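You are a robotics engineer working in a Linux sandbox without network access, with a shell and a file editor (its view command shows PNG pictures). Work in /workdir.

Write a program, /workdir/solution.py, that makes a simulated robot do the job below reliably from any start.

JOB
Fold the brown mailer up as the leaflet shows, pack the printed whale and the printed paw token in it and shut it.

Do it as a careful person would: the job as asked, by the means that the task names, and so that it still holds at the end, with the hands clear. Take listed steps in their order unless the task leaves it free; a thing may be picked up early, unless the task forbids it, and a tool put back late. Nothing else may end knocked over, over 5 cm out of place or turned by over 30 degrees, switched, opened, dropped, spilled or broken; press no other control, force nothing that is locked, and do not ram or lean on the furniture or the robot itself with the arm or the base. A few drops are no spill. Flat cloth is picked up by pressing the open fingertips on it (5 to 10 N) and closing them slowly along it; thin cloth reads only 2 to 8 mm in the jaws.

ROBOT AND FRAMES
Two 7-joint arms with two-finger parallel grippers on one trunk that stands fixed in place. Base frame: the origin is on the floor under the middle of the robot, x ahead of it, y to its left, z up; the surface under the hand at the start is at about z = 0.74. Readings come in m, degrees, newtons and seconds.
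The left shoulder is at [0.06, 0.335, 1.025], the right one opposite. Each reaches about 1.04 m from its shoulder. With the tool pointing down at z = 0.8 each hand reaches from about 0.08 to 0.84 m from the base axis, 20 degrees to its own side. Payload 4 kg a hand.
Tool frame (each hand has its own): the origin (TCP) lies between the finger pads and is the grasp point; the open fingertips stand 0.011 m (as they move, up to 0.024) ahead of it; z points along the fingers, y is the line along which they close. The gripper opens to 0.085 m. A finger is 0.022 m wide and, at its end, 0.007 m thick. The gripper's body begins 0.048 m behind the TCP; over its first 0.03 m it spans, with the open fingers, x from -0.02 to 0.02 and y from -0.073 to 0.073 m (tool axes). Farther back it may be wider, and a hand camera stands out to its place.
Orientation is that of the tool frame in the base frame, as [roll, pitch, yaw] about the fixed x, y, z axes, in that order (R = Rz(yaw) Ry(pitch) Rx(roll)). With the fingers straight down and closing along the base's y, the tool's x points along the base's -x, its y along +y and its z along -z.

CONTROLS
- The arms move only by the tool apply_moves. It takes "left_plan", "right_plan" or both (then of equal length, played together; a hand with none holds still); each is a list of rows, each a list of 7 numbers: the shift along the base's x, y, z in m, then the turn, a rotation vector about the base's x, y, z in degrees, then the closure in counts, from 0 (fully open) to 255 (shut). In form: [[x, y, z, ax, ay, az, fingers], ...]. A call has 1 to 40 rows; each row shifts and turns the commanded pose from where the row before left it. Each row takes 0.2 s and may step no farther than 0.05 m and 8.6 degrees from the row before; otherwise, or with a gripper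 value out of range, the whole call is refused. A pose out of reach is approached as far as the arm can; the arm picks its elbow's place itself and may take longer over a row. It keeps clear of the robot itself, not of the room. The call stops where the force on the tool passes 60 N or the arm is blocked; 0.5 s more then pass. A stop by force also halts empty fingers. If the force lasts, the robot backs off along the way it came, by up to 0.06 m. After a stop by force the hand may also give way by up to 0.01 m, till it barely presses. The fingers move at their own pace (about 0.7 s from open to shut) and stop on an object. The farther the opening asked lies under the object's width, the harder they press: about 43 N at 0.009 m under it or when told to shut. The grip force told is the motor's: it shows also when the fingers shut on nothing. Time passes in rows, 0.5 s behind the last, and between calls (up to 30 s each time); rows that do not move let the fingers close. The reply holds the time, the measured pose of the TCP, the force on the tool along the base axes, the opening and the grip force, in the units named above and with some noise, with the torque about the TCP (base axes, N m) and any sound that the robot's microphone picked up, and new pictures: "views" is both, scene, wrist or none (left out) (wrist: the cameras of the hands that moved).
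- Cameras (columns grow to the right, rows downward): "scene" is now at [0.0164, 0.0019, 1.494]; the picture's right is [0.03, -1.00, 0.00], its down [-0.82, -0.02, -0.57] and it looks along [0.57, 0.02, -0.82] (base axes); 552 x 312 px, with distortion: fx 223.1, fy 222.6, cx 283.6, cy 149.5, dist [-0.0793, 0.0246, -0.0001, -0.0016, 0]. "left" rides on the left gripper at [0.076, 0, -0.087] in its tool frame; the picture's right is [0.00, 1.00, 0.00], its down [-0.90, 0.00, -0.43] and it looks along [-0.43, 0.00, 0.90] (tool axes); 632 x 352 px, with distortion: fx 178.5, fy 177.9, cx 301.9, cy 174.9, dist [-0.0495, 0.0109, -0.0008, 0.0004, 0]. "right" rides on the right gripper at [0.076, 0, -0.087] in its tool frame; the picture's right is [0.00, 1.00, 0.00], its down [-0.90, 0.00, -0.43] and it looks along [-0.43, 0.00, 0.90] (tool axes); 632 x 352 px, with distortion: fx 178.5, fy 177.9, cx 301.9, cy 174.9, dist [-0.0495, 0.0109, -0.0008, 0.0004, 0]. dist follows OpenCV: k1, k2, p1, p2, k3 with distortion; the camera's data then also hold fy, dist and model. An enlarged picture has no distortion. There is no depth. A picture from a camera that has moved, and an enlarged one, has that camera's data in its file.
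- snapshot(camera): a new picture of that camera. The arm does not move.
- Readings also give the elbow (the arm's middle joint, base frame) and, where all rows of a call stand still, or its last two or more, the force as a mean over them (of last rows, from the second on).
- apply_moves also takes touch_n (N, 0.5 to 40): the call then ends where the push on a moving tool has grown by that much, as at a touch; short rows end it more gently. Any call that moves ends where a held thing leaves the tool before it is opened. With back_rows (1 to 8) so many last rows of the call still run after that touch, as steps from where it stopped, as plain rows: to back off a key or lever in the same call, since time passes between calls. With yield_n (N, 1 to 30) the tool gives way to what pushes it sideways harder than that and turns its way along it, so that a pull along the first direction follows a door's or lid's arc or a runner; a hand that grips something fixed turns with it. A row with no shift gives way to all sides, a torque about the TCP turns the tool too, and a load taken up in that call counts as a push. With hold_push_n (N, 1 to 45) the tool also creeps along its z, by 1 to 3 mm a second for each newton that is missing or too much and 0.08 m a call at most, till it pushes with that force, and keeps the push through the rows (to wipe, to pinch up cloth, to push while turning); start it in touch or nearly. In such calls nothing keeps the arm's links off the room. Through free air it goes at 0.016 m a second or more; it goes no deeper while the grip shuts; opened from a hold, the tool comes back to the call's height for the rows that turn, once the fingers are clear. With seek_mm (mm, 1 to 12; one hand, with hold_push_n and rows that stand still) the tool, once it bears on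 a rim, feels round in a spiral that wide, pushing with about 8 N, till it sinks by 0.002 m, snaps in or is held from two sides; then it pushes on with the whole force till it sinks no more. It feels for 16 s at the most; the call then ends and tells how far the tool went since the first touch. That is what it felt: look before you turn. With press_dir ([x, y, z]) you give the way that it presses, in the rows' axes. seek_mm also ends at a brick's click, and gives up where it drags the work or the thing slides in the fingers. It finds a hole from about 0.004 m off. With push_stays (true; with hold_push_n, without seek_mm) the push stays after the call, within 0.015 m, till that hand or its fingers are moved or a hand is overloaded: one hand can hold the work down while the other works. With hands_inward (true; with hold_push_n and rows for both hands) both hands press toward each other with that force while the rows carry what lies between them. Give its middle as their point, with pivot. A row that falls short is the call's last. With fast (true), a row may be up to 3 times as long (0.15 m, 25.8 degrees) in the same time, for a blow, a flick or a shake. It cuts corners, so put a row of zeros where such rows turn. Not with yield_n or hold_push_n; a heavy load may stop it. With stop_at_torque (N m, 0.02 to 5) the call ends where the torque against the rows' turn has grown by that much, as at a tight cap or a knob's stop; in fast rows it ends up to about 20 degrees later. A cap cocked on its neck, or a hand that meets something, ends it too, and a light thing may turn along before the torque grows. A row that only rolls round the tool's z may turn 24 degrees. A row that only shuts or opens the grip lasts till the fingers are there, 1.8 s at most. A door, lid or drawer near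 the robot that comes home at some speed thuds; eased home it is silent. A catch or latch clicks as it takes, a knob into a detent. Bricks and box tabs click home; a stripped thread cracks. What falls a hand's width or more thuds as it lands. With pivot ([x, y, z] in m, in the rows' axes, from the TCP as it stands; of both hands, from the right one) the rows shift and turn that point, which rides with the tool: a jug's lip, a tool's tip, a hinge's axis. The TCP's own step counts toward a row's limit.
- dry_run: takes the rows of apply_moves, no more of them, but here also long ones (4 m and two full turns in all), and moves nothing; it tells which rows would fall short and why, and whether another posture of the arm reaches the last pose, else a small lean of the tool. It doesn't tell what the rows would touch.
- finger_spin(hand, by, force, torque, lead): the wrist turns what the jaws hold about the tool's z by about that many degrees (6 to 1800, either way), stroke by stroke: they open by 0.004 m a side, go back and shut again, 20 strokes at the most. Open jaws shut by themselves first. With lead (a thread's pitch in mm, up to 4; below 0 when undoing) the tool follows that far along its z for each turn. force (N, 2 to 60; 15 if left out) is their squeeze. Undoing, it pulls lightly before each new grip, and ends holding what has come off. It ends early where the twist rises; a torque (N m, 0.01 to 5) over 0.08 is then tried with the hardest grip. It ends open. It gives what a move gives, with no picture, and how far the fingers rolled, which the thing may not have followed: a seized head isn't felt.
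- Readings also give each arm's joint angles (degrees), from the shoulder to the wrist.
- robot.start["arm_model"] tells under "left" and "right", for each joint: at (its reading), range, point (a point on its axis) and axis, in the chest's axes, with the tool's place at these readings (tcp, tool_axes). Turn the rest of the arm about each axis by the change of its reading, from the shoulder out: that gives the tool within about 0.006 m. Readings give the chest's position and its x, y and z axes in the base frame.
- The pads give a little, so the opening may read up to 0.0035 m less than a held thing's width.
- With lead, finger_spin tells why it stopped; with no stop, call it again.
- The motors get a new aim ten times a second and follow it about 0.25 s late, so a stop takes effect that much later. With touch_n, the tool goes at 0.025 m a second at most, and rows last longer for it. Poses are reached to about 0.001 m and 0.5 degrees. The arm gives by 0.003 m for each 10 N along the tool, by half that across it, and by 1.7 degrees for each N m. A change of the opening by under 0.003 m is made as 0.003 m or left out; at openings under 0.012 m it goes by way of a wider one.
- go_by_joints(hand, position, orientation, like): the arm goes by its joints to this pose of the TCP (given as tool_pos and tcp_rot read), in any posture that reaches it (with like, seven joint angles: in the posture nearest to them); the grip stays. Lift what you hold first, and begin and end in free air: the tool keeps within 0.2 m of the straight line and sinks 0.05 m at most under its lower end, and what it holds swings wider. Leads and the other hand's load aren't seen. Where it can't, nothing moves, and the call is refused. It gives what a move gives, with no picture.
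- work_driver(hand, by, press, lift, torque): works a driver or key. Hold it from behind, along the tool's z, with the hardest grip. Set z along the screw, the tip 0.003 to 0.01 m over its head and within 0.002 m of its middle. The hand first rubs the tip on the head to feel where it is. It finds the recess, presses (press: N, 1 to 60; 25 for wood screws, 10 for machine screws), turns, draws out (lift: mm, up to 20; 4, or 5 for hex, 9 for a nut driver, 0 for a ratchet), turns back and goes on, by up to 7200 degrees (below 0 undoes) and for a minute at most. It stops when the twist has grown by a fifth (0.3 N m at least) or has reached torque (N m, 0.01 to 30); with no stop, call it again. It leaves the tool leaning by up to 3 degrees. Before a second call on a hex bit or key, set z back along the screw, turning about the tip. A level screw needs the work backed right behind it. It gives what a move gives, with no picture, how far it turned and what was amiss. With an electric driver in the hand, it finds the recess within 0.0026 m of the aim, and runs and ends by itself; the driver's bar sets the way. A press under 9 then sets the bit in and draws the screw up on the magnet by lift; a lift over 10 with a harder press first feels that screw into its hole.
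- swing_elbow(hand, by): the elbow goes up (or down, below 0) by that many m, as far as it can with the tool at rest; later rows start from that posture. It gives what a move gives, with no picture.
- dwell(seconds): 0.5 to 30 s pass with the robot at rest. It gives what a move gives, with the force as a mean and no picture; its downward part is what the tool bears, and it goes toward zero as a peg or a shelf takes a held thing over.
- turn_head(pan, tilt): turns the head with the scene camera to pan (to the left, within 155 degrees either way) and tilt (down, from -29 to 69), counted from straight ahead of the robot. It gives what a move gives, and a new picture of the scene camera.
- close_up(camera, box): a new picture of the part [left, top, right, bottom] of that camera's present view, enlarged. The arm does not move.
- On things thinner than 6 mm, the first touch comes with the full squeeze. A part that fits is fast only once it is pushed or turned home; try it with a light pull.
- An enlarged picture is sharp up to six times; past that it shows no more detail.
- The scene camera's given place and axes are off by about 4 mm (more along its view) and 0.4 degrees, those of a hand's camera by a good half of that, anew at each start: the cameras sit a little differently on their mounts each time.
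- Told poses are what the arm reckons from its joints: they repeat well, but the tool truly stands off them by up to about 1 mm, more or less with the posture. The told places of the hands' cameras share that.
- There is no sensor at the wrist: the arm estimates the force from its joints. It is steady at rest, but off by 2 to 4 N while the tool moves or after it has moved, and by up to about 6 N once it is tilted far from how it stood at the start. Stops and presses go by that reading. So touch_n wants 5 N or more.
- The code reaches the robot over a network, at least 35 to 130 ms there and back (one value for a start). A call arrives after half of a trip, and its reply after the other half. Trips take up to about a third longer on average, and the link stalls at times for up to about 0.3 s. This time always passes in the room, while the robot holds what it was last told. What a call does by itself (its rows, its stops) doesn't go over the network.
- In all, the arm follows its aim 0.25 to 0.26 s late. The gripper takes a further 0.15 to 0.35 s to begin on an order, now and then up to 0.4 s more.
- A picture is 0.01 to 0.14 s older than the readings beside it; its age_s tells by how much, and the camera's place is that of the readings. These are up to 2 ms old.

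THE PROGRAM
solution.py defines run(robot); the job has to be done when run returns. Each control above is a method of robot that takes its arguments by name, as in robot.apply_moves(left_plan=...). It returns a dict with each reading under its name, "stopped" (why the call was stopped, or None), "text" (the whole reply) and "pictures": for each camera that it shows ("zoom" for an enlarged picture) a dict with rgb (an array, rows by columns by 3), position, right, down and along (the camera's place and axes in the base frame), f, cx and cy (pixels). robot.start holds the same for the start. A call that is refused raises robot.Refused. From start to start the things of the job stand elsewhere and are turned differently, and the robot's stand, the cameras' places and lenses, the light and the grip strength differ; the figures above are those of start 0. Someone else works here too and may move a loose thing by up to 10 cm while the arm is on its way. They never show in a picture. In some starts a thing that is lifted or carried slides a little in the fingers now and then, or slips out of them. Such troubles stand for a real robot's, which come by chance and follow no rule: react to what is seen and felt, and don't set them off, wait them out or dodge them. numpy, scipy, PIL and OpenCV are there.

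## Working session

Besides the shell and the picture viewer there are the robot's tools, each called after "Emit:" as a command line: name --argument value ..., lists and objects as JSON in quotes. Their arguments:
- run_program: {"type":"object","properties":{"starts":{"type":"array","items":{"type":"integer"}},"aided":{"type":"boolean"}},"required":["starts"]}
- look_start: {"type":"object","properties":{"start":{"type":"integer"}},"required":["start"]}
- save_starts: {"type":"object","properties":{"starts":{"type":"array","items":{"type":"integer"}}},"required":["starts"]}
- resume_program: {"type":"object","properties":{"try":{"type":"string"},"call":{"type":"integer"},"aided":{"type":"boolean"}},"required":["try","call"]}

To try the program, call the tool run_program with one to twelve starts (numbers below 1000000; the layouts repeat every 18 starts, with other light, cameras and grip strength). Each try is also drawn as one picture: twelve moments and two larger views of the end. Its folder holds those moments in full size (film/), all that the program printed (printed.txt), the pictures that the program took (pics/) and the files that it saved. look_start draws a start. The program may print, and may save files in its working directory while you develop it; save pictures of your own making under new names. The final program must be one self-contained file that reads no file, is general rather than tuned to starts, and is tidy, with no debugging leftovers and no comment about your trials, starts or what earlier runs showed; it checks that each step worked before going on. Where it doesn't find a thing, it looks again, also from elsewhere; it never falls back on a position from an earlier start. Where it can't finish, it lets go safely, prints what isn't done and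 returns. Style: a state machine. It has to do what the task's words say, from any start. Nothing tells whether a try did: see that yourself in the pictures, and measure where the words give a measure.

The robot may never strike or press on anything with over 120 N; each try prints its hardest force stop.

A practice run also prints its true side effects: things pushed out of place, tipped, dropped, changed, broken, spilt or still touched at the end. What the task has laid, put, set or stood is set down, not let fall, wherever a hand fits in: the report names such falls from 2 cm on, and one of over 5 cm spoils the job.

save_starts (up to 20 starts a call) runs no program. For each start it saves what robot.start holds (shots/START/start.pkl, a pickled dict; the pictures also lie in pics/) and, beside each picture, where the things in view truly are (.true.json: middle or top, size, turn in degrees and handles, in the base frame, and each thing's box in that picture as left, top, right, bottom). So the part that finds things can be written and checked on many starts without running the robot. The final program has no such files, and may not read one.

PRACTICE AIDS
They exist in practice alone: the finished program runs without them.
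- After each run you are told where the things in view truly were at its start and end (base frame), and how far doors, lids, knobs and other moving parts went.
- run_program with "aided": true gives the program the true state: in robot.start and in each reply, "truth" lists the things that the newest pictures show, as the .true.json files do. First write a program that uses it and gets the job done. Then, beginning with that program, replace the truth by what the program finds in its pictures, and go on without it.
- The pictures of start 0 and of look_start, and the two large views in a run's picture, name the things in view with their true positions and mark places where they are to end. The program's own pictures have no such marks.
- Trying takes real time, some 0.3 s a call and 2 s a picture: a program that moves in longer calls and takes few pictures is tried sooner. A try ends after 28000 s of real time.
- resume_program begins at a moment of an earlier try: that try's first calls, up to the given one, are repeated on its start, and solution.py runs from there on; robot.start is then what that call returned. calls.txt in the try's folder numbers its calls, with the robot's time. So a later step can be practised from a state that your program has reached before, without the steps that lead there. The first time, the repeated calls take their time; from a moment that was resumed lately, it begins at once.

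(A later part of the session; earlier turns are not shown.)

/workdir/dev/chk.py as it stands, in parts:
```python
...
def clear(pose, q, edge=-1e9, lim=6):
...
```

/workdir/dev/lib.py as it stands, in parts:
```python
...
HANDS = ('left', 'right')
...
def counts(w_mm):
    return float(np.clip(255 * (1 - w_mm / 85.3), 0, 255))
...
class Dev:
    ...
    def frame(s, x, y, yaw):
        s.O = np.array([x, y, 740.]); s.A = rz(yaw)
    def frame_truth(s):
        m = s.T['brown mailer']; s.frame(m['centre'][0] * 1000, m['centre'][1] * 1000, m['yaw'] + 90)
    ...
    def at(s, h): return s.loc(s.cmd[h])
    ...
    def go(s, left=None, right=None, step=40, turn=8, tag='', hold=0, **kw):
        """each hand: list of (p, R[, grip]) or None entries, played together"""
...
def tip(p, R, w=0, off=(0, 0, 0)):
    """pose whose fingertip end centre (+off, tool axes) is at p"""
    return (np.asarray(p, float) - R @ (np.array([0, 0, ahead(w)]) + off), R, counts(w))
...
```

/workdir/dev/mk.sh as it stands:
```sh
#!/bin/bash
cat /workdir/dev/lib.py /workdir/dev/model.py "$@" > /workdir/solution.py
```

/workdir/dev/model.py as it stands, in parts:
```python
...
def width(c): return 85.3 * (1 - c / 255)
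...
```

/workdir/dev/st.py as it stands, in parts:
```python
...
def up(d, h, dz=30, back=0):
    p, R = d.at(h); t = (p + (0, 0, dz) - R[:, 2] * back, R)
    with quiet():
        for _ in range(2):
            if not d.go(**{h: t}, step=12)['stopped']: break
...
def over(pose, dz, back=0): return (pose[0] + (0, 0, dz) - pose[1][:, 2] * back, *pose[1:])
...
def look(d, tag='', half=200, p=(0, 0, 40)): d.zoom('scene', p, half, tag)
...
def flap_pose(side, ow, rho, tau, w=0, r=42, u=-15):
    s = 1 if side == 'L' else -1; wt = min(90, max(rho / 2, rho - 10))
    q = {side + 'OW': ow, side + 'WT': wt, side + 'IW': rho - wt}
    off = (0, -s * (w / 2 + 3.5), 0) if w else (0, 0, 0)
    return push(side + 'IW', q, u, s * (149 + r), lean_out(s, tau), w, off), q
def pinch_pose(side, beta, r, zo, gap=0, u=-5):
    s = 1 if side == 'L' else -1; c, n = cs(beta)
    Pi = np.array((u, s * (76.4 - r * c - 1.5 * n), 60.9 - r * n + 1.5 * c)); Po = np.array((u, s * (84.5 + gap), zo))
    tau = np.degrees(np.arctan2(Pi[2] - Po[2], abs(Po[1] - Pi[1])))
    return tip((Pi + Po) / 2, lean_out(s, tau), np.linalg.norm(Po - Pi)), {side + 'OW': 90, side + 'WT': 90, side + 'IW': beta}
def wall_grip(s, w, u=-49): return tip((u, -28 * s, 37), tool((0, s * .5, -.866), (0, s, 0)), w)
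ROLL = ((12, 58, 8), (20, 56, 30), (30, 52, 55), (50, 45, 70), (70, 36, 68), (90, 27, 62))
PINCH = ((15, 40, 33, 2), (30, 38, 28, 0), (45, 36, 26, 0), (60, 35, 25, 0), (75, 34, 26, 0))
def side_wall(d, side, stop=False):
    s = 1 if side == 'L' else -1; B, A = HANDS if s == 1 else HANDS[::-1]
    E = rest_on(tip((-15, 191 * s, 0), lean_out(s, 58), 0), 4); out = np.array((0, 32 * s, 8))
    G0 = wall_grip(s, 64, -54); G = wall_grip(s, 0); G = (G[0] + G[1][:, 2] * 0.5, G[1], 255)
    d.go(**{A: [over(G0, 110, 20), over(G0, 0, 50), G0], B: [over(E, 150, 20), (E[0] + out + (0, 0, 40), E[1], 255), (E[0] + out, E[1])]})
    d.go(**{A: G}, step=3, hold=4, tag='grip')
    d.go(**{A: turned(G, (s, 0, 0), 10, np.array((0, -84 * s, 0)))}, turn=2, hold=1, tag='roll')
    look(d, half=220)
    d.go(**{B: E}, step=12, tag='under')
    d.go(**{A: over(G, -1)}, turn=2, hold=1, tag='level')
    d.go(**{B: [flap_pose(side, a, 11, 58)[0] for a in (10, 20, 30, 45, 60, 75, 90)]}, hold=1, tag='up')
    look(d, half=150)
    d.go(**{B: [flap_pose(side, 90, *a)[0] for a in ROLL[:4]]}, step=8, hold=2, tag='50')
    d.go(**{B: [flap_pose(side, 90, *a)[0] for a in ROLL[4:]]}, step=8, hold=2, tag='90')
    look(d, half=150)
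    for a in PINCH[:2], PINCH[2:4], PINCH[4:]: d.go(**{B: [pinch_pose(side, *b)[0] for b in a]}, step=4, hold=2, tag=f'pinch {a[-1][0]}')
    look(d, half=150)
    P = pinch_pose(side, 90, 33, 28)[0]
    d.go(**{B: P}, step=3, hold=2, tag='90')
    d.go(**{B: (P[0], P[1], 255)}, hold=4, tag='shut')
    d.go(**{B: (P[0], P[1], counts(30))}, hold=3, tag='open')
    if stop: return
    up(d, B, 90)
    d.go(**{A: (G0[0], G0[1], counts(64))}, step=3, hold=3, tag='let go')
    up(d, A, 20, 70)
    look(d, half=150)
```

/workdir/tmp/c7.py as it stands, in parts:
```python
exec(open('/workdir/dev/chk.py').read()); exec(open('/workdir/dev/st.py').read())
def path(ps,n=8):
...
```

```bash
cd /workdir; sed -n 1,8p runs/028_start0/printed.txt | cut -c1-200; python3 - <<'E'
s=open('dev/st.py').read()
a=s.index("    d.go(**{B: [flap_pose(side, a, 11, 58)[0]")
s=s[:a]+'''    d.go(**{B: [flap_pose(side, a, 11, 58)[0] for a in (10, 20, 30, 45, 60, 75, 90)]}, hold=1, tag='up')
    d.go(**{B: [flap_pose(side, 90, *a)[0] for a in ROLL]}, step=8, hold=2, tag='90')
    d.go(**{B: [pinch_pose(side, *b)[0] for b in PINCH]}, step=4, hold=2, tag='pinch 75')
    P = pinch_pose(side, 90, 36, 25, 0.5)[0]
    d.go(**{B: P}, step=3, hold=3, tag='90')
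    d.go(**{B: (P[0], P[1], counts(30))}, hold=3, tag='open')
    T = tip((-5, 78.5 * s, 72), V, 0)
    d.go(**{B: [(T[0], T[1], counts(30))]}); d.go(**{B: T}, hold=4)
    d.go(**{B: over(T, -12)}, step=2, touch_n=5, tag='touch')
    d.go(**{B: (None, None)}, hold=8, hold_push_n=30, press_dir=[0, 0, -1], tag='press')
    up(d, B, 30); d.go(**{B: tip((-20, 170 * s, 140), V)})
    let_go(d, s)
def let_go(d, s):
    A = HANDS[s == 1]; G0 = wall_grip(s, 64, -49)
    d.go(**{A: (None, None, counts(40))}, hold=3, tag='let go')
    up(d, A, 20, 70)
'''
s=s.replace("PINCH = ((15, 40, 33, 2), (30, 38, 28, 0), (45, 36, 26, 0), (60, 35, 25, 0), (75, 34, 26, 0))","PINCH = ((15, 40, 33, 2), (30, 38, 28, 0), (45, 36, 26, 0), (60, 35, 26, 0), (75, 33, 28, 0))")
s=s.replace("    look(d, half=220)\n","")
open('dev/st.py','w').write(s)
E
cat > dev/e23.py <<'E'
def main(d):
    d.grip['right'] = 255
    look(d); d.frame_truth(); d.guard = 15
    let_go(d,1)
    d.go(right=tip((-30,-200,150),V,0), left=tip((-30,130,150),V,0))
    look(d); d.frame_truth()
    side_wall(d,'R')
    d.go(left=tip((-30,200,170),V,0))
    look(d, half=170)
E
dev/mk.sh dev/st.py dev/e23.py
```

```text
#2 zoom scene   > LBE=82.4 LFE=85.1 LWT=0.3 RBE=92.9 RFE=91.8 RIW=0.3 RWT=-0.4 | M [-26. -20.   2.] yaw 1.0 tilt 0
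#4 t250 grip | R [-49.2 -40.2  58.9] e[-0.2 -0.4  1.3] 0.2d F[0.4 1.  0.3] w2.9  > BW=81.0 FW=90.1 LFE=85.1 LWT=0.3 LID=0.9 RBE=92.8 RFE=91.8 RWT=-0.4 | M [-1. -1.  2.] yaw 1.0 tilt 0
#5 t251 roll | R [-49.5 -50.1  66.2] e[-0.5  0.4  1.9] 0.2d F[0.9 0.1 1.6] w2.9  > BW=80.9 FW=89.8 LFE=85.1 LWT=0.3 LID=0.9 RBE=92.8 RFE=91.7 ROW=9.2 RWT=0.6 | M [-0. -2. 16.] yaw 1.0 tilt 10
#6 zoom scene   > BW=80.9 FW=89.8 LFE=85.1 LWT=0.3 LID=0.9 RBE=92.8 RFE=91.7 ROW=9.2 RWT=0.6 | M [-0. -2. 16.] yaw 1.0 tilt 10
#7 t253 under | L [-14.6 211.7  21.8] e[ 0.4  0.1 -1. ] 0.1d F[-0.1  1.5  2.9] w0.0  > BW=80.9 FW=89.8 LFE=85.1 LWT=0.3 LID=0.9 RBE=92.8 RFE=91.7 ROW=9.0 RWT=0.6 | M [-0.1 -3.  16. ] yaw 1.0 tilt 10
#8 t254 level | R [-48.8 -40.   58.8] e[ 0.2 -0.1  2.2] 0.3d F[ 2.6 -1.3  3.3] w2.9  > BW=80.9 FW=89.8 LFE=85.1 LIW=4.2 LOW=9.6 LWT=4.9 LID=0.9 RBE=92.8 RFE=91.7 ROW=0.9 RWT=0.6 | M [-0. -1.  2.] yaw 
#9 t257 up | L [-14.4  98.1 121.5] e[ 0.6 -0.8 -0.8] 0.1d F[0.8 4.8 3.7] w0.0  > BW=80.0 FW=89.8 LBE=89.0 LFE=89.3 LIW=6.2 LOW=88.4 LWT=6.9 LID=0.9 RBE=92.8 RFE=91.7 ROW=0.9 | M [-0. -1.  2.] yaw 1.0 
#10 zoom scene   > BW=80.0 FW=89.8 LBE=89.0 LFE=89.3 LIW=6.2 LOW=88.5 LWT=6.9 LID=0.9 RBE=92.8 RFE=91.7 ROW=0.9 | M [-0. -1.  2.] yaw 1.0 tilt 0
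```

Emit:
resume_program --try "029_start0" --call 133 --aided true

```text
start 0: the program ran to its end; ended at 339 s after 26 calls; force stops 0; side effects: none; picture: runs/030_start0/film.png
truly, at the start (base frame, m): brown mailer middle [0.54, -0.032, 0.741], turned -79.0 degrees; printed whale middle [0.546, 0.302, 0.748], turned 154.0 degrees; brown mailer inside top [0.544, -0.031, 0.743], turned -79.0 degrees; printed paw token middle [0.565, -0.351, 0.748], turned -108.0 degrees; brown mailer left inner wall middle [0.506, 0.142, 0.741], turned to -0.0 degrees (shut 90.0, open 0.0); brown mailer right front ear middle [0.484, -0.146, 0.741], turned to -0.0 degrees (shut 90.0, open 0.0); brown mailer right inner wall middle [0.575, -0.206, 0.741], turned to -0.0 degrees (shut 90.0, open 0.0); brown mailer right wall top middle [0.569, -0.175, 0.741], turned to -0.0 degrees (shut 90.0, open 0.0); brown mailer left wall top middle [0.512, 0.111, 0.741], turned to -0.0 degrees (shut 90.0, open 0.0); brown mailer left front ear middle [0.445, 0.052, 0.741], turned to -0.0 degrees (shut 90.0, open 0.0); brown mailer right outer wall middle [0.562, -0.143, 0.741], turned to -0.0 degrees (shut 90.0, open 0.0); brown mailer left outer wall middle [0.518, 0.079, 0.741], turned to -0.0 degrees (shut 90.0, open 0.0); brown mailer left back ear middle [0.596, 0.082, 0.741], turned to 0.0 degrees (shut 90.0, open 0.0); brown mailer right back ear middle [0.635, -0.116, 0.741], turned to 0.0 degrees (shut 90.0, open 0.0); brown mailer front wall middle [0.464, -0.047, 0.741], turned to 0.0 degrees (shut 90.0, open 0.0); shipping box middle [0.688, -0.338, 0.77], turned 87.0 degrees
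truly, at the end (base frame, m): brown mailer middle [0.473, -0.021, 0.741], turned -89.0 degrees; printed whale middle [0.546, 0.302, 0.748], turned 154.0 degrees; brown mailer inside top [0.477, -0.021, 0.743], turned -89.0 degrees; printed paw token middle [0.565, -0.351, 0.748], turned -108.0 degrees; brown mailer right inner wall middle [0.475, -0.118, 0.812], turned to 35.0 degrees (shut 90.0, open 0.0); brown mailer right wall top middle [0.476, -0.141, 0.79], turned to 54.7 degrees (shut 90.0, open 0.0); brown mailer right lid wing middle [0.526, -0.113, 0.848], turned to 0.0 degrees (shut 90.0, open 0.0); brown mailer right outer wall middle [0.475, -0.123, 0.764], turned to 50.3 degrees (shut 90.0, open 0.0); brown mailer right front ear middle [0.447, -0.101, 0.769], turned to 91.4 degrees (shut 90.0, open 0.0); brown mailer left lid wing middle [0.522, 0.074, 0.848], turned to 0.1 degrees (shut 90.0, open 0.0); brown mailer right back ear middle [0.503, -0.099, 0.77], turned to 92.5 degrees (shut 90.0, open 0.0); brown mailer left wall top middle [0.472, 0.06, 0.8], turned to 94.0 degrees (shut 90.0, open 0.0); brown mailer tuck flap middle [0.525, -0.02, 0.921], turned to 1.4 degrees (shut 90.0, open 0.0); brown mailer lid middle [0.524, -0.02, 0.848], turned to 0.6 degrees (shut 90.0, open 0.0); brown mailer left outer wall middle [0.472, 0.063, 0.771], turned to 89.5 degrees (shut 90.0, open 0.0); brown mailer left front ear middle [0.444, 0.059, 0.769], turned to 89.4 degrees (shut 90.0, open 0.0)
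truly, parts that move: brown mailer left inner wall turns from 90 (shut) to 0 (open) degrees: -0 at the start, -0 to 108.1 on the way, 85.3 at the end; brown mailer right front ear turns from 90 (shut) to 0 (open) degrees: -0 at the start, -0 to 91.7 on the way, 91.4 at the end; brown mailer right inner wall turns from 90 (shut) to 0 (open) degrees: -0 at the start, -0 to 62.5 on the way, 35 at the end; brown mailer right wall top turns from 90 (shut) to 0 (open) degrees: -0 at the start, -0 to 98.2 on the way, 54.7 at the end; brown mailer left wall top turns from 90 (shut) to 0 (open) degrees: -0 at the start, -0 to 94.1 on the way, 94 at the end; brown mailer left front ear turns from 90 (shut) to 0 (open) degrees: -0 at the start, -0 to 91.3 on the way, 89.4 at the end; brown mailer right outer wall turns from 90 (shut) to 0 (open) degrees: -0 at the start, -0 to 90.4 on the way, 50.3 at the end; brown mailer left outer wall turns from 90 (shut) to 0 (open) degrees: -0 at the start, -0 to 90.6 on the way, 89.5 at the end
 0
#9 t305 roll | L [-50.1  48.4  64.4] e[-1.1 -2.1  0.1] 0.1d F[-1.   1.5  2.1] w2.9  > BW=88.5 FW=90.1 LFE=89.4 LIW=85.2 LOW=89.5 LWT=94.1 LID=0.6 RFE=91.7 RIW=0.4 ROW=0.6 RWT=0.6 | M [-1.  2. 16.] yaw 1.0 tilt 10
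#10 t306 under | R [ -14.4 -212.3   23.2] e[ 0.6 -0.7  0.4] 0.1d F[ 0.2 -1.4  0.4] w0.0  > BW=88.5 FW=90.1 LFE=89.4 LIW=85.2 LOW=89.5 LWT=94.1 LID=0.6 RFE=91.7 RIW=0.4 ROW=0.6 RWT=0.6 | M [-1.  2. 16.] yaw 1.0 tilt 10
#11 t308 level | L [-49.6  37.9  57.3] e[-0.6 -2.   0.7] 0.3d F[0.4 4.5 4.1] w2.9  > BW=88.5 FW=90.3 LFE=89.4 LIW=85.2 LOW=89.5 LWT=94.1 LID=0.6 RFE=91.7 RIW=4.7 ROW=10.2 RWT=5.4 | M [-1.  1.  2.] yaw 1.0 tilt 0
#12 t310 up | R [-14.1 -99.8 122.9] e[ 0.9 -0.9  0.6] 0.1d F[ 1.3 -0.8 -1.9] w0.0  > BW=88.5 FW=90.3 LFE=89.4 LIW=85.2 LOW=89.5 LWT=94.1 RBE=92.8 RFE=91.7 RIW=6.0 ROW=87.8 RWT=6.7 | M [-1.  0.  2.] yaw 1.0 tilt 0
#13 t314 90 | R [-14.7 -74.8  65.2] e[ 0.3 -1.2 -0.7] 0.4d F[ 1.1 -2.3  2.6] w61.9  > BW=88.5 FW=90.2 LFE=89.4 LIW=85.2 LOW=89.5 LWT=94.1 RBE=92.8 RFE=91.7 RIW=10.1 ROW=90.4 RWT=78.0 | M [-1.  0.  2.] yaw 1.0 tilt 0
#14 t317 pinch 75 | R [ -4.6 -77.   53.5] e[0.4 0.3 0.5] 0.4d F[0.  1.5 3.2] w19.4  > BW=88.6 FW=90.2 LFE=89.4 LIW=85.3 LOW=89.5 LWT=94.0 RBE=89.3 RFE=89.4 RIW=62.5 ROW=89.0 RWT=98.2 | M [-1.  0.  1.] yaw 1.0 tilt 0
#15 t319 90 | R [ -4.2 -76.   53.9] e[0.8 3.7 4.5] 1.8d F[-3.3  5.7  8. ] w19.4  > BW=88.6 FW=90.2 LFE=89.4 LIW=85.3 LOW=89.5 LWT=94.0 RBE=89.3 RFE=89.4 RIW=62.5 ROW=89.0 RWT=98.2 | M [-1.  0.  1.] yaw 1.0 tilt 0
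#16 t321 open | R [ -4.4 -76.2  54.5] e[0.6 3.5 5.1] 2.4d F[-0.7  1.2  0. ] w30.2  > BW=88.6 FW=90.2 LFE=89.4 LIW=85.3 LOW=89.5 LWT=94.0 RBE=89.3 RFE=89.3 RIW=59.2 ROW=88.6 RWT=92.4 | M [-1.  0.  2.] yaw 1.0 tilt 0
#19 t327 touch | R [ -4.4 -79.   86. ] e[0. 0. 0.] 0.0d F[ 1.  -0.1  2.1] w0.0 STOP touch  > FW=90.2 LFE=89.4 LIW=85.3 LOW=89.5 LWT=94.0 LID=0.6 RBE=89.3 RFE=88.8 RIW=45.3 ROW=48.2 RWT=73.8 | M [-1.  1.  2.] yaw 1.0 tilt 0
#20 t329 press | R [ -4.3 -78.8  84.9] e[0. 0. 0.] 0.0d F[-7.  -3.  31.3] w0.0  > FW=90.2 LFE=89.4 LIW=85.3 LOW=89.5 LWT=94.0 LID=0.6 RBE=92.2 RFE=91.1 RIW=49.0 ROW=48.7 RWT=70.5 | M [-1.  1.  2.] yaw 1.0 tilt 0
#23 t333 let go | L [-49.3  38.1  57. ] e[-0.3 -1.8  0.4] 0.4d F[1.2 4.7 0.7] w40.0  > BW=88.6 FW=90.2 LFE=89.4 LIW=85.3 LOW=89.5 LWT=94.0 LID=0.6 RFE=91.4 RIW=35.0 RWT=54.7 | M [-1.  0.  1.] yaw 1.0 tilt 0
#26 zoom scene   > LFE=89.4 LOW=89.5 LWT=94.0 LID=0.6 RBE=92.5 RFE=91.4 RIW=35.0 ROW=50.3 RWT=54.7 TF=1.4 | M [-1.  0.  1.] yaw 1.0 tilt 0
```

```bash
cd /workdir; sed -n '143,150p' runs/030_start0/calls.txt | cut -c1-80; python3 - <<'E'
s=open('dev/st.py').read()
a=s.index("    d.go(**{B: [pinch_pose(side, *b)[0] for b in PINCH]}"); b=s.index("def let_go")
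s=s[:a]+'''    pinch(d, side)
def pinch(d, side):
    s = 1 if side == 'L' else -1; B, A = HANDS if s == 1 else HANDS[::-1]
    d.go(**{B: [pinch_pose(side, *b)[0] for b in PINCH]}, step=4, hold=2, tag='pinch 65')
    d.go(**{B: [pinch_pose(side, *b)[0] for b in ((72, 42, 20), (78, 40, 22))]}, step=1.5, hold=2, tag='78')
    d.go(**{B: [pinch_pose(side, *b)[0] for b in ((84, 37, 25), (90, 33, 28, .5))]}, step=1.5, hold=3, tag='90')
    P = d.at(B)
    d.go(**{B: over(P, -4)}, step=1.5, hold=1, tag='down')
    d.go(**{B: (None, None, counts(30))}, hold=3, tag='open')
    T = tip((-5, 78.5 * s, 72), V, 0)
    d.go(**{B: [(T[0], T[1], counts(30))]}, tag='out'); d.go(**{B: T}, hold=4)
    d.go(**{B: over(T, -12)}, step=2, touch_n=5, tag='touch')
    d.go(**{B: (None, None)}, hold=8, hold_push_n=30, press_dir=[0, 0, -1], tag='press')
    up(d, B, 30); d.go(**{B: tip((-20, 170 * s, 140), V)})
    let_go(d, s)
'''+s[b:]
s=s.replace("PINCH = ((15, 40, 33, 2), (30, 38, 28, 0), (45, 36, 26, 0), (60, 35, 26, 0), (75, 33, 28, 0))","PINCH = ((15, 40, 33, 2), (30, 40, 28, 0), (45, 42, 23, 0), (55, 44, 20, 0), (65, 44, 19, 0))")
open('dev/st.py','w').write(s)
E
cat > dev/e24.py <<'E'
def main(d):
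    d.grip['left'] = 255
    look(d); d.frame(474, -21, 1); d.guard = 15
    pinch(d,'R')
    d.go(left=tip((-30,200,170),V,0))
    look(d, half=170)
E
dev/mk.sh dev/st.py dev/e24.py
cat > tmp/c8.py <<'E'
exec(open('/workdir/dev/chk.py').read()); exec(open('/workdir/dev/st.py').read())
for b in PINCH+((72, 42, 20), (78, 40, 22),(84, 37, 25), (90, 33, 28, .5)):
    P,q=pinch_pose('R',*b); print(b,P[0],round(width(P[2]),1),clear(P,{**q,'FW':90,'BW':88,'RFE':90,'RBE':90},lim=3))
E
python3 tmp/c8.py
```

```text
143 306.3 s apply_moves
144 308.1 s apply_moves
145 310.3 s apply_moves
146 314.4 s apply_moves
147 317.2 s apply_moves
148 318.8 s apply_moves
149 321.4 s apply_moves
150 322.6 s apply_moves
(15, 40, 33, 2) [ -5.  -69.3  61.6] 52.7 {'ROW:pad': 2, 'RIW:pad': 0}
(30, 40, 28, 0) [ -5.  -69.5  55.8] 45.8 {'ROW:pad': 0, 'RIW:pad': 0}
(45, 42, 23, 0) [ -5.  -70.3  49.6] 39.9 {'ROW:pad': 0, 'RIW:pad': 0}
(55, 44, 20, 0) [ -5.  -71.   45.8] 35.0 {'RFE:pad': 3, 'RBE:pad': 3, 'ROW:pad': 0, 'RIW:pad': 0}
(65, 44, 19, 0) [ -5.  -72.7  44.1] 28.2 {'RFE:pad': 3, 'RBE:pad': 3, 'ROW:pad': 0, 'RIW:pad': 0}
(72, 42, 20) [ -5.  -74.8  44.9] 22.5 {'ROW:pad': 0, 'RIW:pad': 0}
(78, 40, 22) [ -5.  -75.7  46.4] 17.9 {'ROW:pad': 0, 'ROW:link': 2, 'RWT:pad': 2, 'RIW:pad': 0}
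(84, 37, 25) [ -5.  -76.4  49.1] 13.5 {'RFE:pad': 1, 'RBE:pad': 2, 'ROW:pad': -1, 'RWT:pad': -1, 'RWT:link': 3, 'RIW:pad': 0}
(90, 33, 28, 0.5) [ -5.  -79.7  52.4] 10.1 {'ROW:pad': 0, 'RWT:pad': 2, 'RIW:pad': 0}
```

```bash
cd /workdir; python3 - <<'E'
s=open('dev/st.py').read()
a=s.index("    d.go(**{B: [pinch_pose(side, *b)[0] for b in PINCH]}"); b=s.index("    P = d.at(B)\n")
s=s[:a]+'''    J = lambda w, z: tip((-5, (84.7 - w / 2) * s, z), V, w)
    d.go(**{B: [pinch_pose(side, *b)[0] for b in PINCH[:3]] + [J(35, 19), J(28, 19)]}, step=4, hold=2, tag='pinch 28')
    d.go(**{B: [J(24, 20), J(20, 22), J(16, 24)]}, step=1.5, hold=2, tag='16')
    d.go(**{B: [J(13, 26), J(10, 28)]}, step=1.5, hold=3, tag='10')
'''+s[b:]
open('dev/st.py','w').write(s)
E
dev/mk.sh dev/st.py dev/e24.py
```

```text
(no output)
```

Emit:
resume_program --try "030_start0" --call 146 --aided true

```text
start 0: the program ran to its end; ended at 342 s after 17 calls; force stops 0; side effects: none; picture: runs/031_start0/film.png
truly, at the start (base frame, m): brown mailer middle [0.54, -0.032, 0.741], turned -79.0 degrees; printed whale middle [0.546, 0.302, 0.748], turned 154.0 degrees; brown mailer inside top [0.544, -0.031, 0.743], turned -79.0 degrees; printed paw token middle [0.565, -0.351, 0.748], turned -108.0 degrees; brown mailer left inner wall middle [0.506, 0.142, 0.741], turned to -0.0 degrees (shut 90.0, open 0.0); brown mailer right front ear middle [0.484, -0.146, 0.741], turned to -0.0 degrees (shut 90.0, open 0.0); brown mailer right inner wall middle [0.575, -0.206, 0.741], turned to -0.0 degrees (shut 90.0, open 0.0); brown mailer right wall top middle [0.569, -0.175, 0.741], turned to -0.0 degrees (shut 90.0, open 0.0); brown mailer left wall top middle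 [0.512, 0.111, 0.741], turned to -0.0 degrees (shut 90.0, open 0.0); brown mailer left front ear middle [0.445, 0.052, 0.741], turned to -0.0 degrees (shut 90.0, open 0.0); brown mailer right outer wall middle [0.562, -0.143, 0.741], turned to -0.0 degrees (shut 90.0, open 0.0); brown mailer left outer wall middle [0.518, 0.079, 0.741], turned to -0.0 degrees (shut 90.0, open 0.0); brown mailer left back ear middle [0.596, 0.082, 0.741], turned to 0.0 degrees (shut 90.0, open 0.0); brown mailer right back ear middle [0.635, -0.116, 0.741], turned to 0.0 degrees (shut 90.0, open 0.0); brown mailer front wall middle [0.464, -0.047, 0.741], turned to 0.0 degrees (shut 90.0, open 0.0); shipping box middle [0.688, -0.338, 0.77], turned 87.0 degrees
truly, at the end (base frame, m): brown mailer middle [0.474, -0.021, 0.741], turned -89.0 degrees; printed whale middle [0.546, 0.302, 0.748], turned 154.0 degrees; brown mailer inside top [0.478, -0.021, 0.743], turned -89.0 degrees; printed paw token middle [0.565, -0.351, 0.748], turned -108.0 degrees; brown mailer right lid wing middle [0.529, -0.113, 0.848], turned to -0.0 degrees (shut 90.0, open 0.0); brown mailer right wall top middle [0.476, -0.101, 0.802], turned to 70.0 degrees (shut 90.0, open 0.0); brown mailer right outer wall middle [0.476, -0.104, 0.771], turned to 89.7 degrees (shut 90.0, open 0.0); brown mailer right front ear middle [0.448, -0.101, 0.769], turned to 89.4 degrees (shut 90.0, open 0.0); brown mailer right inner wall middle [0.476, -0.096, 0.774], turned to 107.3 degrees (shut 90.0, open 0.0); brown mailer right back ear middle [0.504, -0.1, 0.77], turned to 89.4 degrees (shut 90.0, open 0.0); brown mailer left lid wing middle [0.525, 0.074, 0.848], turned to 0.1 degrees (shut 90.0, open 0.0); brown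 mailer left wall top middle [0.472, 0.059, 0.8], turned to 94.1 degrees (shut 90.0, open 0.0); brown mailer tuck flap middle [0.53, -0.02, 0.921], turned to 1.4 degrees (shut 90.0, open 0.0); brown mailer lid middle [0.527, -0.02, 0.848], turned to -1.4 degrees (shut 90.0, open 0.0); brown mailer left outer wall middle [0.472, 0.063, 0.771], turned to 89.5 degrees (shut 90.0, open 0.0); brown mailer left front ear middle [0.445, 0.059, 0.769], turned to 89.4 degrees (shut 90.0, open 0.0)
truly, parts that move: brown mailer left inner wall turns from 90 (shut) to 0 (open) degrees: -0 at the start, -0 to 85.2 on the way, 85.2 at the end; brown mailer right front ear turns from 90 (shut) to 0 (open) degrees: -0 at the start, -0 to 91.7 on the way, 89.4 at the end; brown mailer right inner wall turns from 90 (shut) to 0 (open) degrees: -0 at the start, -0 to 108.3 on the way, 107.3 at the end; brown mailer right wall top turns from 90 (shut) to 0 (open) degrees: -0 at the start, -0 to 98.3 on the way, 70 at the end; brown mailer left wall top turns from 90 (shut) to 0 (open) degrees: -0 at the start, -0 to 94.1 on the way, 94.1 at the end; brown mailer left front ear turns from 90 (shut) to 0 (open) degrees: -0 at the start, -0 to 89.4 on the way, 89.4 at the end; brown mailer right outer wall turns from 90 (shut) to 0 (open) degrees: -0 at the start, -0 to 90.5 on the way, 89.7 at the end; brown mailer left outer wall turns from 90 (shut) to 0 (open) degrees: -0 at the start, -0 to 89.5 on the way, 89.5 at the end
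#2 zoom scene   > BW=88.5 FW=90.2 LFE=89.4 LIW=85.2 LOW=89.5 LWT=94.1 RBE=92.8 RFE=91.7 RIW=10.0 ROW=90.5 RWT=78.2 | M [-27. -21.   2.] yaw 1.0 tilt 0
#3 t318 pinch 28 | R [ -4.7 -70.7  42.2] e[ 0.3 -0.  -0.7] 0.3d F[0.6 3.1 1. ] w28.1  > BW=88.6 FW=90.2 LFE=89.4 LIW=85.2 LOW=89.5 LWT=94.1 RBE=92.2 RFE=91.3 RIW=56.6 ROW=89.7 RWT=98.3 | M [-1.  0.  2.] yaw 1.0 tilt 0
#4 t320 16 | R [ -4.5 -76.7  46.7] e[ 0.5 -0.  -1.7] 0.6d F[ 0.3  1.2 -4.3] w16.9  > BW=88.6 FW=90.4 LFE=89.4 LIW=85.2 LOW=89.5 LWT=94.1 RBE=89.6 RFE=89.4 RIW=91.8 ROW=89.1 RWT=78.0 | M [-1. -1.  3.] yaw 1.0 tilt 1
#5 t322 10 | R [ -4.1 -79.3  52.3] e[0. 0. 0.] 0.0d F[0.2 1.5 0.3] w10.4 STOP stopped in row 6 (right hand): the held thing left the tool; the commanded pose is now the measured one  > BW=88.6 FW=91.3 LFE=89.4 LIW=85.2 LOW=89.5 LWT=94.1 RBE=89.6 RFE=89.5 RIW=107.9 ROW=89.8 RWT=70.3 | M [-0. -1.  4.] yaw 1.0 tilt 2
#6 t323 down | R [ -4.2 -79.   49. ] e[-0.1  0.3  0.7] 0.1d F[0.3 1.3 4.5] w10.4  > BW=88.6 FW=90.3 LFE=89.4 LIW=85.2 LOW=89.5 LWT=94.1 RBE=89.6 RFE=89.5 RIW=107.9 ROW=89.8 RWT=70.3 | M [-1.  0.  1.] yaw 1.0 tilt 0
#7 t325 open | R [ -4.1 -78.7  47.9] e[ 0.   0.6 -0.4] 0.1d F[0.3 1.2 1.8] w30.2  > BW=88.6 FW=90.2 LFE=89.4 LIW=85.2 LOW=89.5 LWT=94.1 RBE=89.4 RFE=89.5 RIW=108.3 ROW=89.8 RWT=69.9 | M [-0. -1.  2.] yaw 1.0 tilt 1
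#8 t326 out | R [ -6.1 -78.3  96.7] e[-1.1  0.2  0.5] 0.2d F[2.1 0.6 0.3] w30.2  > FW=90.2 LFE=89.4 LIW=85.2 LOW=89.5 LWT=94.1 LID=-1.5 RBE=89.4 RFE=89.5 RIW=108.2 ROW=89.8 RWT=69.9 | M [0. 0. 2.] yaw 1.0 tilt 1
#10 t330 touch | R [ -5.4 -79.   87.6] e[0. 0. 0.] 0.0d F[1.5 0.6 2.7] w0.0 STOP touch  > FW=90.1 LFE=89.4 LIW=85.2 LOW=89.5 LWT=94.1 LID=-1.5 RBE=89.4 RFE=89.4 RIW=107.6 ROW=89.8 RWT=70.1 | M [0. 0. 2.] yaw 1.0 tilt 0
#11 t333 press | R [ -5.1 -78.   86.8] e[0. 0. 0.] 0.0d F[-5.6 -3.8 30.2] w0.0  > FW=90.0 LFE=89.4 LIW=85.2 LOW=89.5 LWT=94.1 LID=-1.4 RBE=90.0 RFE=90.0 RIW=107.4 ROW=90.4 RWT=70.2 | M [0. 0. 1.] yaw 1.0 tilt 0
#14 t337 let go | L [-49.   37.9  57.3] e[ 0.5 -0.2  0. ] 0.3d F[-0.1  1.4  0.7] w40.0  > BW=88.6 FW=90.0 LFE=89.4 LIW=85.2 LOW=89.5 LWT=94.1 LID=-1.4 RFE=89.4 RIW=107.3 RWT=70.0 | M [0. 0. 1.] yaw 1.0 tilt 0
#17 zoom scene   > LFE=89.4 LOW=89.5 LWT=94.1 LID=-1.4 RBE=89.4 RFE=89.4 RIW=107.3 ROW=89.7 RWT=70.0 TF=1.4 | M [0. 0. 1.] yaw 1.0 tilt 0
```

```bash
cd /workdir; tail -1 runs/031_start0/calls.txt; cat > dev/e25.py <<'E'
def main(d):
    look(d); d.frame_truth(); d.guard = 15
    s=-1; B='right'
    J = lambda w, z: tip((-5, 79.7 * s, z), V, w)
    d.go(right=[J(30,100), J(30,24)], hold=2)
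    d.go(right=(None,None,255), hold=5, tag='shut')
    d.go(right=(None,None,counts(30)), hold=3, tag='open')
    T = tip((-5, 78.5 * s, 72), V, 0)
    d.go(**{B: [(T[0], T[1], counts(30))]}, tag='out'); d.go(**{B: T}, hold=4)
    d.go(**{B: over(T, -12)}, step=2, touch_n=5, tag='touch')
    d.go(**{B: (None, None)}, hold=8, hold_push_n=30, press_dir=[0, 0, -1], tag='press')
    up(d, B, 30); d.go(**{B: tip((-20, 200 * s, 170), V)})
    look(d, half=170)
E
dev/mk.sh dev/st.py dev/e25.py
```

```text
163 342.4 s close_up
```

Emit:
resume_program --try "031_start0" --call 163 --aided true

```text
start 0: the program ran to its end; ended at 360 s after 12 calls; force stops 0; side effects: none; picture: runs/032_start0/film.png
truly, at the start (base frame, m): brown mailer middle [0.54, -0.032, 0.741], turned -79.0 degrees; printed whale middle [0.546, 0.302, 0.748], turned 154.0 degrees; brown mailer inside top [0.544, -0.031, 0.743], turned -79.0 degrees; printed paw token middle [0.565, -0.351, 0.748], turned -108.0 degrees; brown mailer left inner wall middle [0.506, 0.142, 0.741], turned to -0.0 degrees (shut 90.0, open 0.0); brown mailer right front ear middle [0.484, -0.146, 0.741], turned to -0.0 degrees (shut 90.0, open 0.0); brown mailer right inner wall middle [0.575, -0.206, 0.741], turned to -0.0 degrees (shut 90.0, open 0.0); brown mailer right wall top middle [0.569, -0.175, 0.741], turned to -0.0 degrees (shut 90.0, open 0.0); brown mailer left wall top middle [0.512, 0.111, 0.741], turned to -0.0 degrees (shut 90.0, open 0.0); brown mailer left front ear middle [0.445, 0.052, 0.741], turned to -0.0 degrees (shut 90.0, open 0.0); brown mailer right outer wall middle [0.562, -0.143, 0.741], turned to -0.0 degrees (shut 90.0, open 0.0); brown mailer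 left outer wall middle [0.518, 0.079, 0.741], turned to -0.0 degrees (shut 90.0, open 0.0); brown mailer left back ear middle [0.596, 0.082, 0.741], turned to 0.0 degrees (shut 90.0, open 0.0); brown mailer right back ear middle [0.635, -0.116, 0.741], turned to 0.0 degrees (shut 90.0, open 0.0); brown mailer front wall middle [0.464, -0.047, 0.741], turned to 0.0 degrees (shut 90.0, open 0.0); shipping box middle [0.688, -0.338, 0.77], turned 87.0 degrees
truly, at the end (base frame, m): brown mailer middle [0.474, -0.023, 0.741], turned -89.0 degrees; printed whale middle [0.546, 0.302, 0.748], turned 154.0 degrees; brown mailer inside top [0.478, -0.022, 0.743], turned -89.0 degrees; printed paw token middle [0.565, -0.351, 0.748], turned -108.0 degrees; brown mailer right lid wing middle [0.527, -0.115, 0.848], turned to -0.0 degrees (shut 90.0, open 0.0); brown mailer left lid wing middle [0.524, 0.072, 0.848], turned to 0.1 degrees (shut 90.0, open 0.0); brown mailer right wall top middle [0.475, -0.103, 0.8], turned to 93.7 degrees (shut 90.0, open 0.0); brown mailer left wall top middle [0.473, 0.058, 0.8], turned to 94.1 degrees (shut 90.0, open 0.0); brown mailer right outer wall middle [0.475, -0.106, 0.771], turned to 89.5 degrees (shut 90.0, open 0.0); brown mailer right front ear middle [0.448, -0.103, 0.769], turned to 89.4 degrees (shut 90.0, open 0.0); brown mailer right inner wall middle [0.475, -0.099, 0.771], turned to 85.6 degrees (shut 90.0, open 0.0); brown mailer right back ear middle [0.503, -0.102, 0.77], turned to 89.4 degrees (shut 90.0, open 0.0); brown mailer left outer wall middle [0.473, 0.061, 0.771], turned to 89.5 degrees (shut 90.0, open 0.0); brown mailer left front ear middle [0.445, 0.057, 0.769], turned to 89.4 degrees (shut 90.0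, open 0.0); brown mailer left inner wall middle [0.473, 0.054, 0.771], turned to 85.2 degrees (shut 90.0, open 0.0); brown mailer left back ear middle [0.501, 0.058, 0.77], turned to 89.4 degrees (shut 90.0, open 0.0)
truly, parts that move: brown mailer left inner wall turns from 90 (shut) to 0 (open) degrees: -0 at the start, -0 to 85.2 on the way, 85.2 at the end; brown mailer right front ear turns from 90 (shut) to 0 (open) degrees: -0 at the start, -0 to 91.7 on the way, 89.4 at the end; brown mailer right inner wall turns from 90 (shut) to 0 (open) degrees: -0 at the start, -0 to 110.1 on the way, 85.6 at the end; brown mailer right wall top turns from 90 (shut) to 0 (open) degrees: -0 at the start, -0 to 98.3 on the way, 93.7 at the end; brown mailer left wall top turns from 90 (shut) to 0 (open) degrees: -0 at the start, -0 to 94.1 on the way, 94.1 at the end; brown mailer left front ear turns from 90 (shut) to 0 (open) degrees: -0 at the start, -0 to 89.4 on the way, 89.4 at the end; brown mailer right outer wall turns from 90 (shut) to 0 (open) degrees: -0 at the start, -0 to 90.5 on the way, 89.5 at the end; brown mailer left outer wall turns from 90 (shut) to 0 (open) degrees: -0 at the start, -0 to 89.5 on the way, 89.5 at the end
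#2 zoom scene   > LFE=89.4 LOW=89.5 LWT=94.1 LID=-1.4 RBE=89.4 RFE=89.4 RIW=107.3 ROW=89.7 RWT=70.0 TF=1.4 | M [-26. -21.   1.] yaw 1.0 tilt 0
#4 t347 shut | R [ -5.  -80.3  47.6] e[-0.  -0.6 -0.1] 0.4d F[1.4 2.3 2.1] w9.4  > BW=88.6 FW=90.0 LIW=85.2 LWT=94.1 LID=-1.4 RBE=89.5 RFE=89.5 RIW=110.1 ROW=90.0 RWT=70.1 | M [-0. -1.  2.] yaw 1.0 tilt 0
#5 t349 open | R [ -5.  -80.3  47.5] e[-0.  -0.6 -0.2] 0.4d F[1.6 2.4 1.6] w29.9  > BW=88.6 FW=90.0 LIW=85.2 LWT=94.1 LID=-1.4 RBE=89.4 RFE=89.5 RIW=105.8 ROW=89.8 RWT=73.2 | M [ 1. -1.  1.] yaw 1.0 tilt 0
#6 t350 out | R [ -4.6 -78.   96.2] e[ 0.4  0.5 -0. ] 0.4d F[1.5 0.1 0.9] w29.9  > BW=88.6 FW=90.0 LWT=94.1 LID=-1.4 RBE=89.4 RFE=89.5 RIW=105.8 ROW=89.8 RWT=73.2 TF=1.4 | M [ 1. -1.  1.] yaw 1.0 tilt 0
#8 t354 touch | R [ -4.  -78.8  86.6] e[0. 0. 0.] 0.0d F[-0.5  0.5  1.9] w0.0 STOP touch || heard: click  > BW=89.1 FW=90.0 LWT=94.1 LID=-1.4 RBE=89.4 RFE=89.4 RIW=97.9 ROW=89.6 RWT=81.4 TF=1.4 | M [ 1. -1.  1.] yaw 1.0 tilt 0
#9 t356 press | R [ -3.8 -77.2  84.8] e[0. 0. 0.] 0.0d F[-6.6 -1.6 31.2] w0.0  > BW=89.2 FW=90.0 LWT=94.1 LID=-1.4 RBE=90.1 RFE=90.1 RIW=85.8 ROW=90.4 RWT=94.2 TF=1.4 | M [ 1. -1.  1.] yaw 1.0 tilt 0
#12 zoom scene   > LFE=89.4 LIW=85.2 LOW=89.5 LWT=94.1 RBE=89.4 RFE=89.4 RIW=85.6 ROW=89.5 RWT=93.7 TF=1.4 | M [-0. -2.  1.] yaw 1.0 tilt 0
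```

```bash
cd /workdir; python3 dev/sheet.py last 1 1.5 -1; tail -1 runs/032_start0/calls.txt; python3 - <<'E'
import json,glob
for f in sorted(glob.glob('/workdir/shots/0/pics/*scene*.true.json'))[:1]:
    T=json.load(open(f)); T=T if isinstance(T,list) else T.get('things',T)
    for t in T:
        if 'whale' in t['name'] or 'token' in t['name'] or 'inside' in t['name']: print(t)
E
```

```text
/workdir/runs/032_start0 1
175 359.6 s close_up
{'name': 'printed whale', 'centre': [0.546, 0.302, 0.748], 'size': [0.078, 0.035, 0.016], 'yaw': 154.0, 'tilt': 0, 'foot_top_z': [0.74, 0.756], 'box': [211, 137, 222, 153]}
{'name': 'brown mailer inside', 'top': [0.544, -0.031, 0.743], 'size': [0.122, 0.071], 'yaw': -79.0}
{'name': 'printed paw token', 'centre': [0.565, -0.351, 0.748], 'size': [0.046, 0.046, 0.016], 'yaw': -108.0, 'tilt': 0, 'foot_top_z': [0.74, 0.756], 'box': [366, 140, 378, 150]}
```

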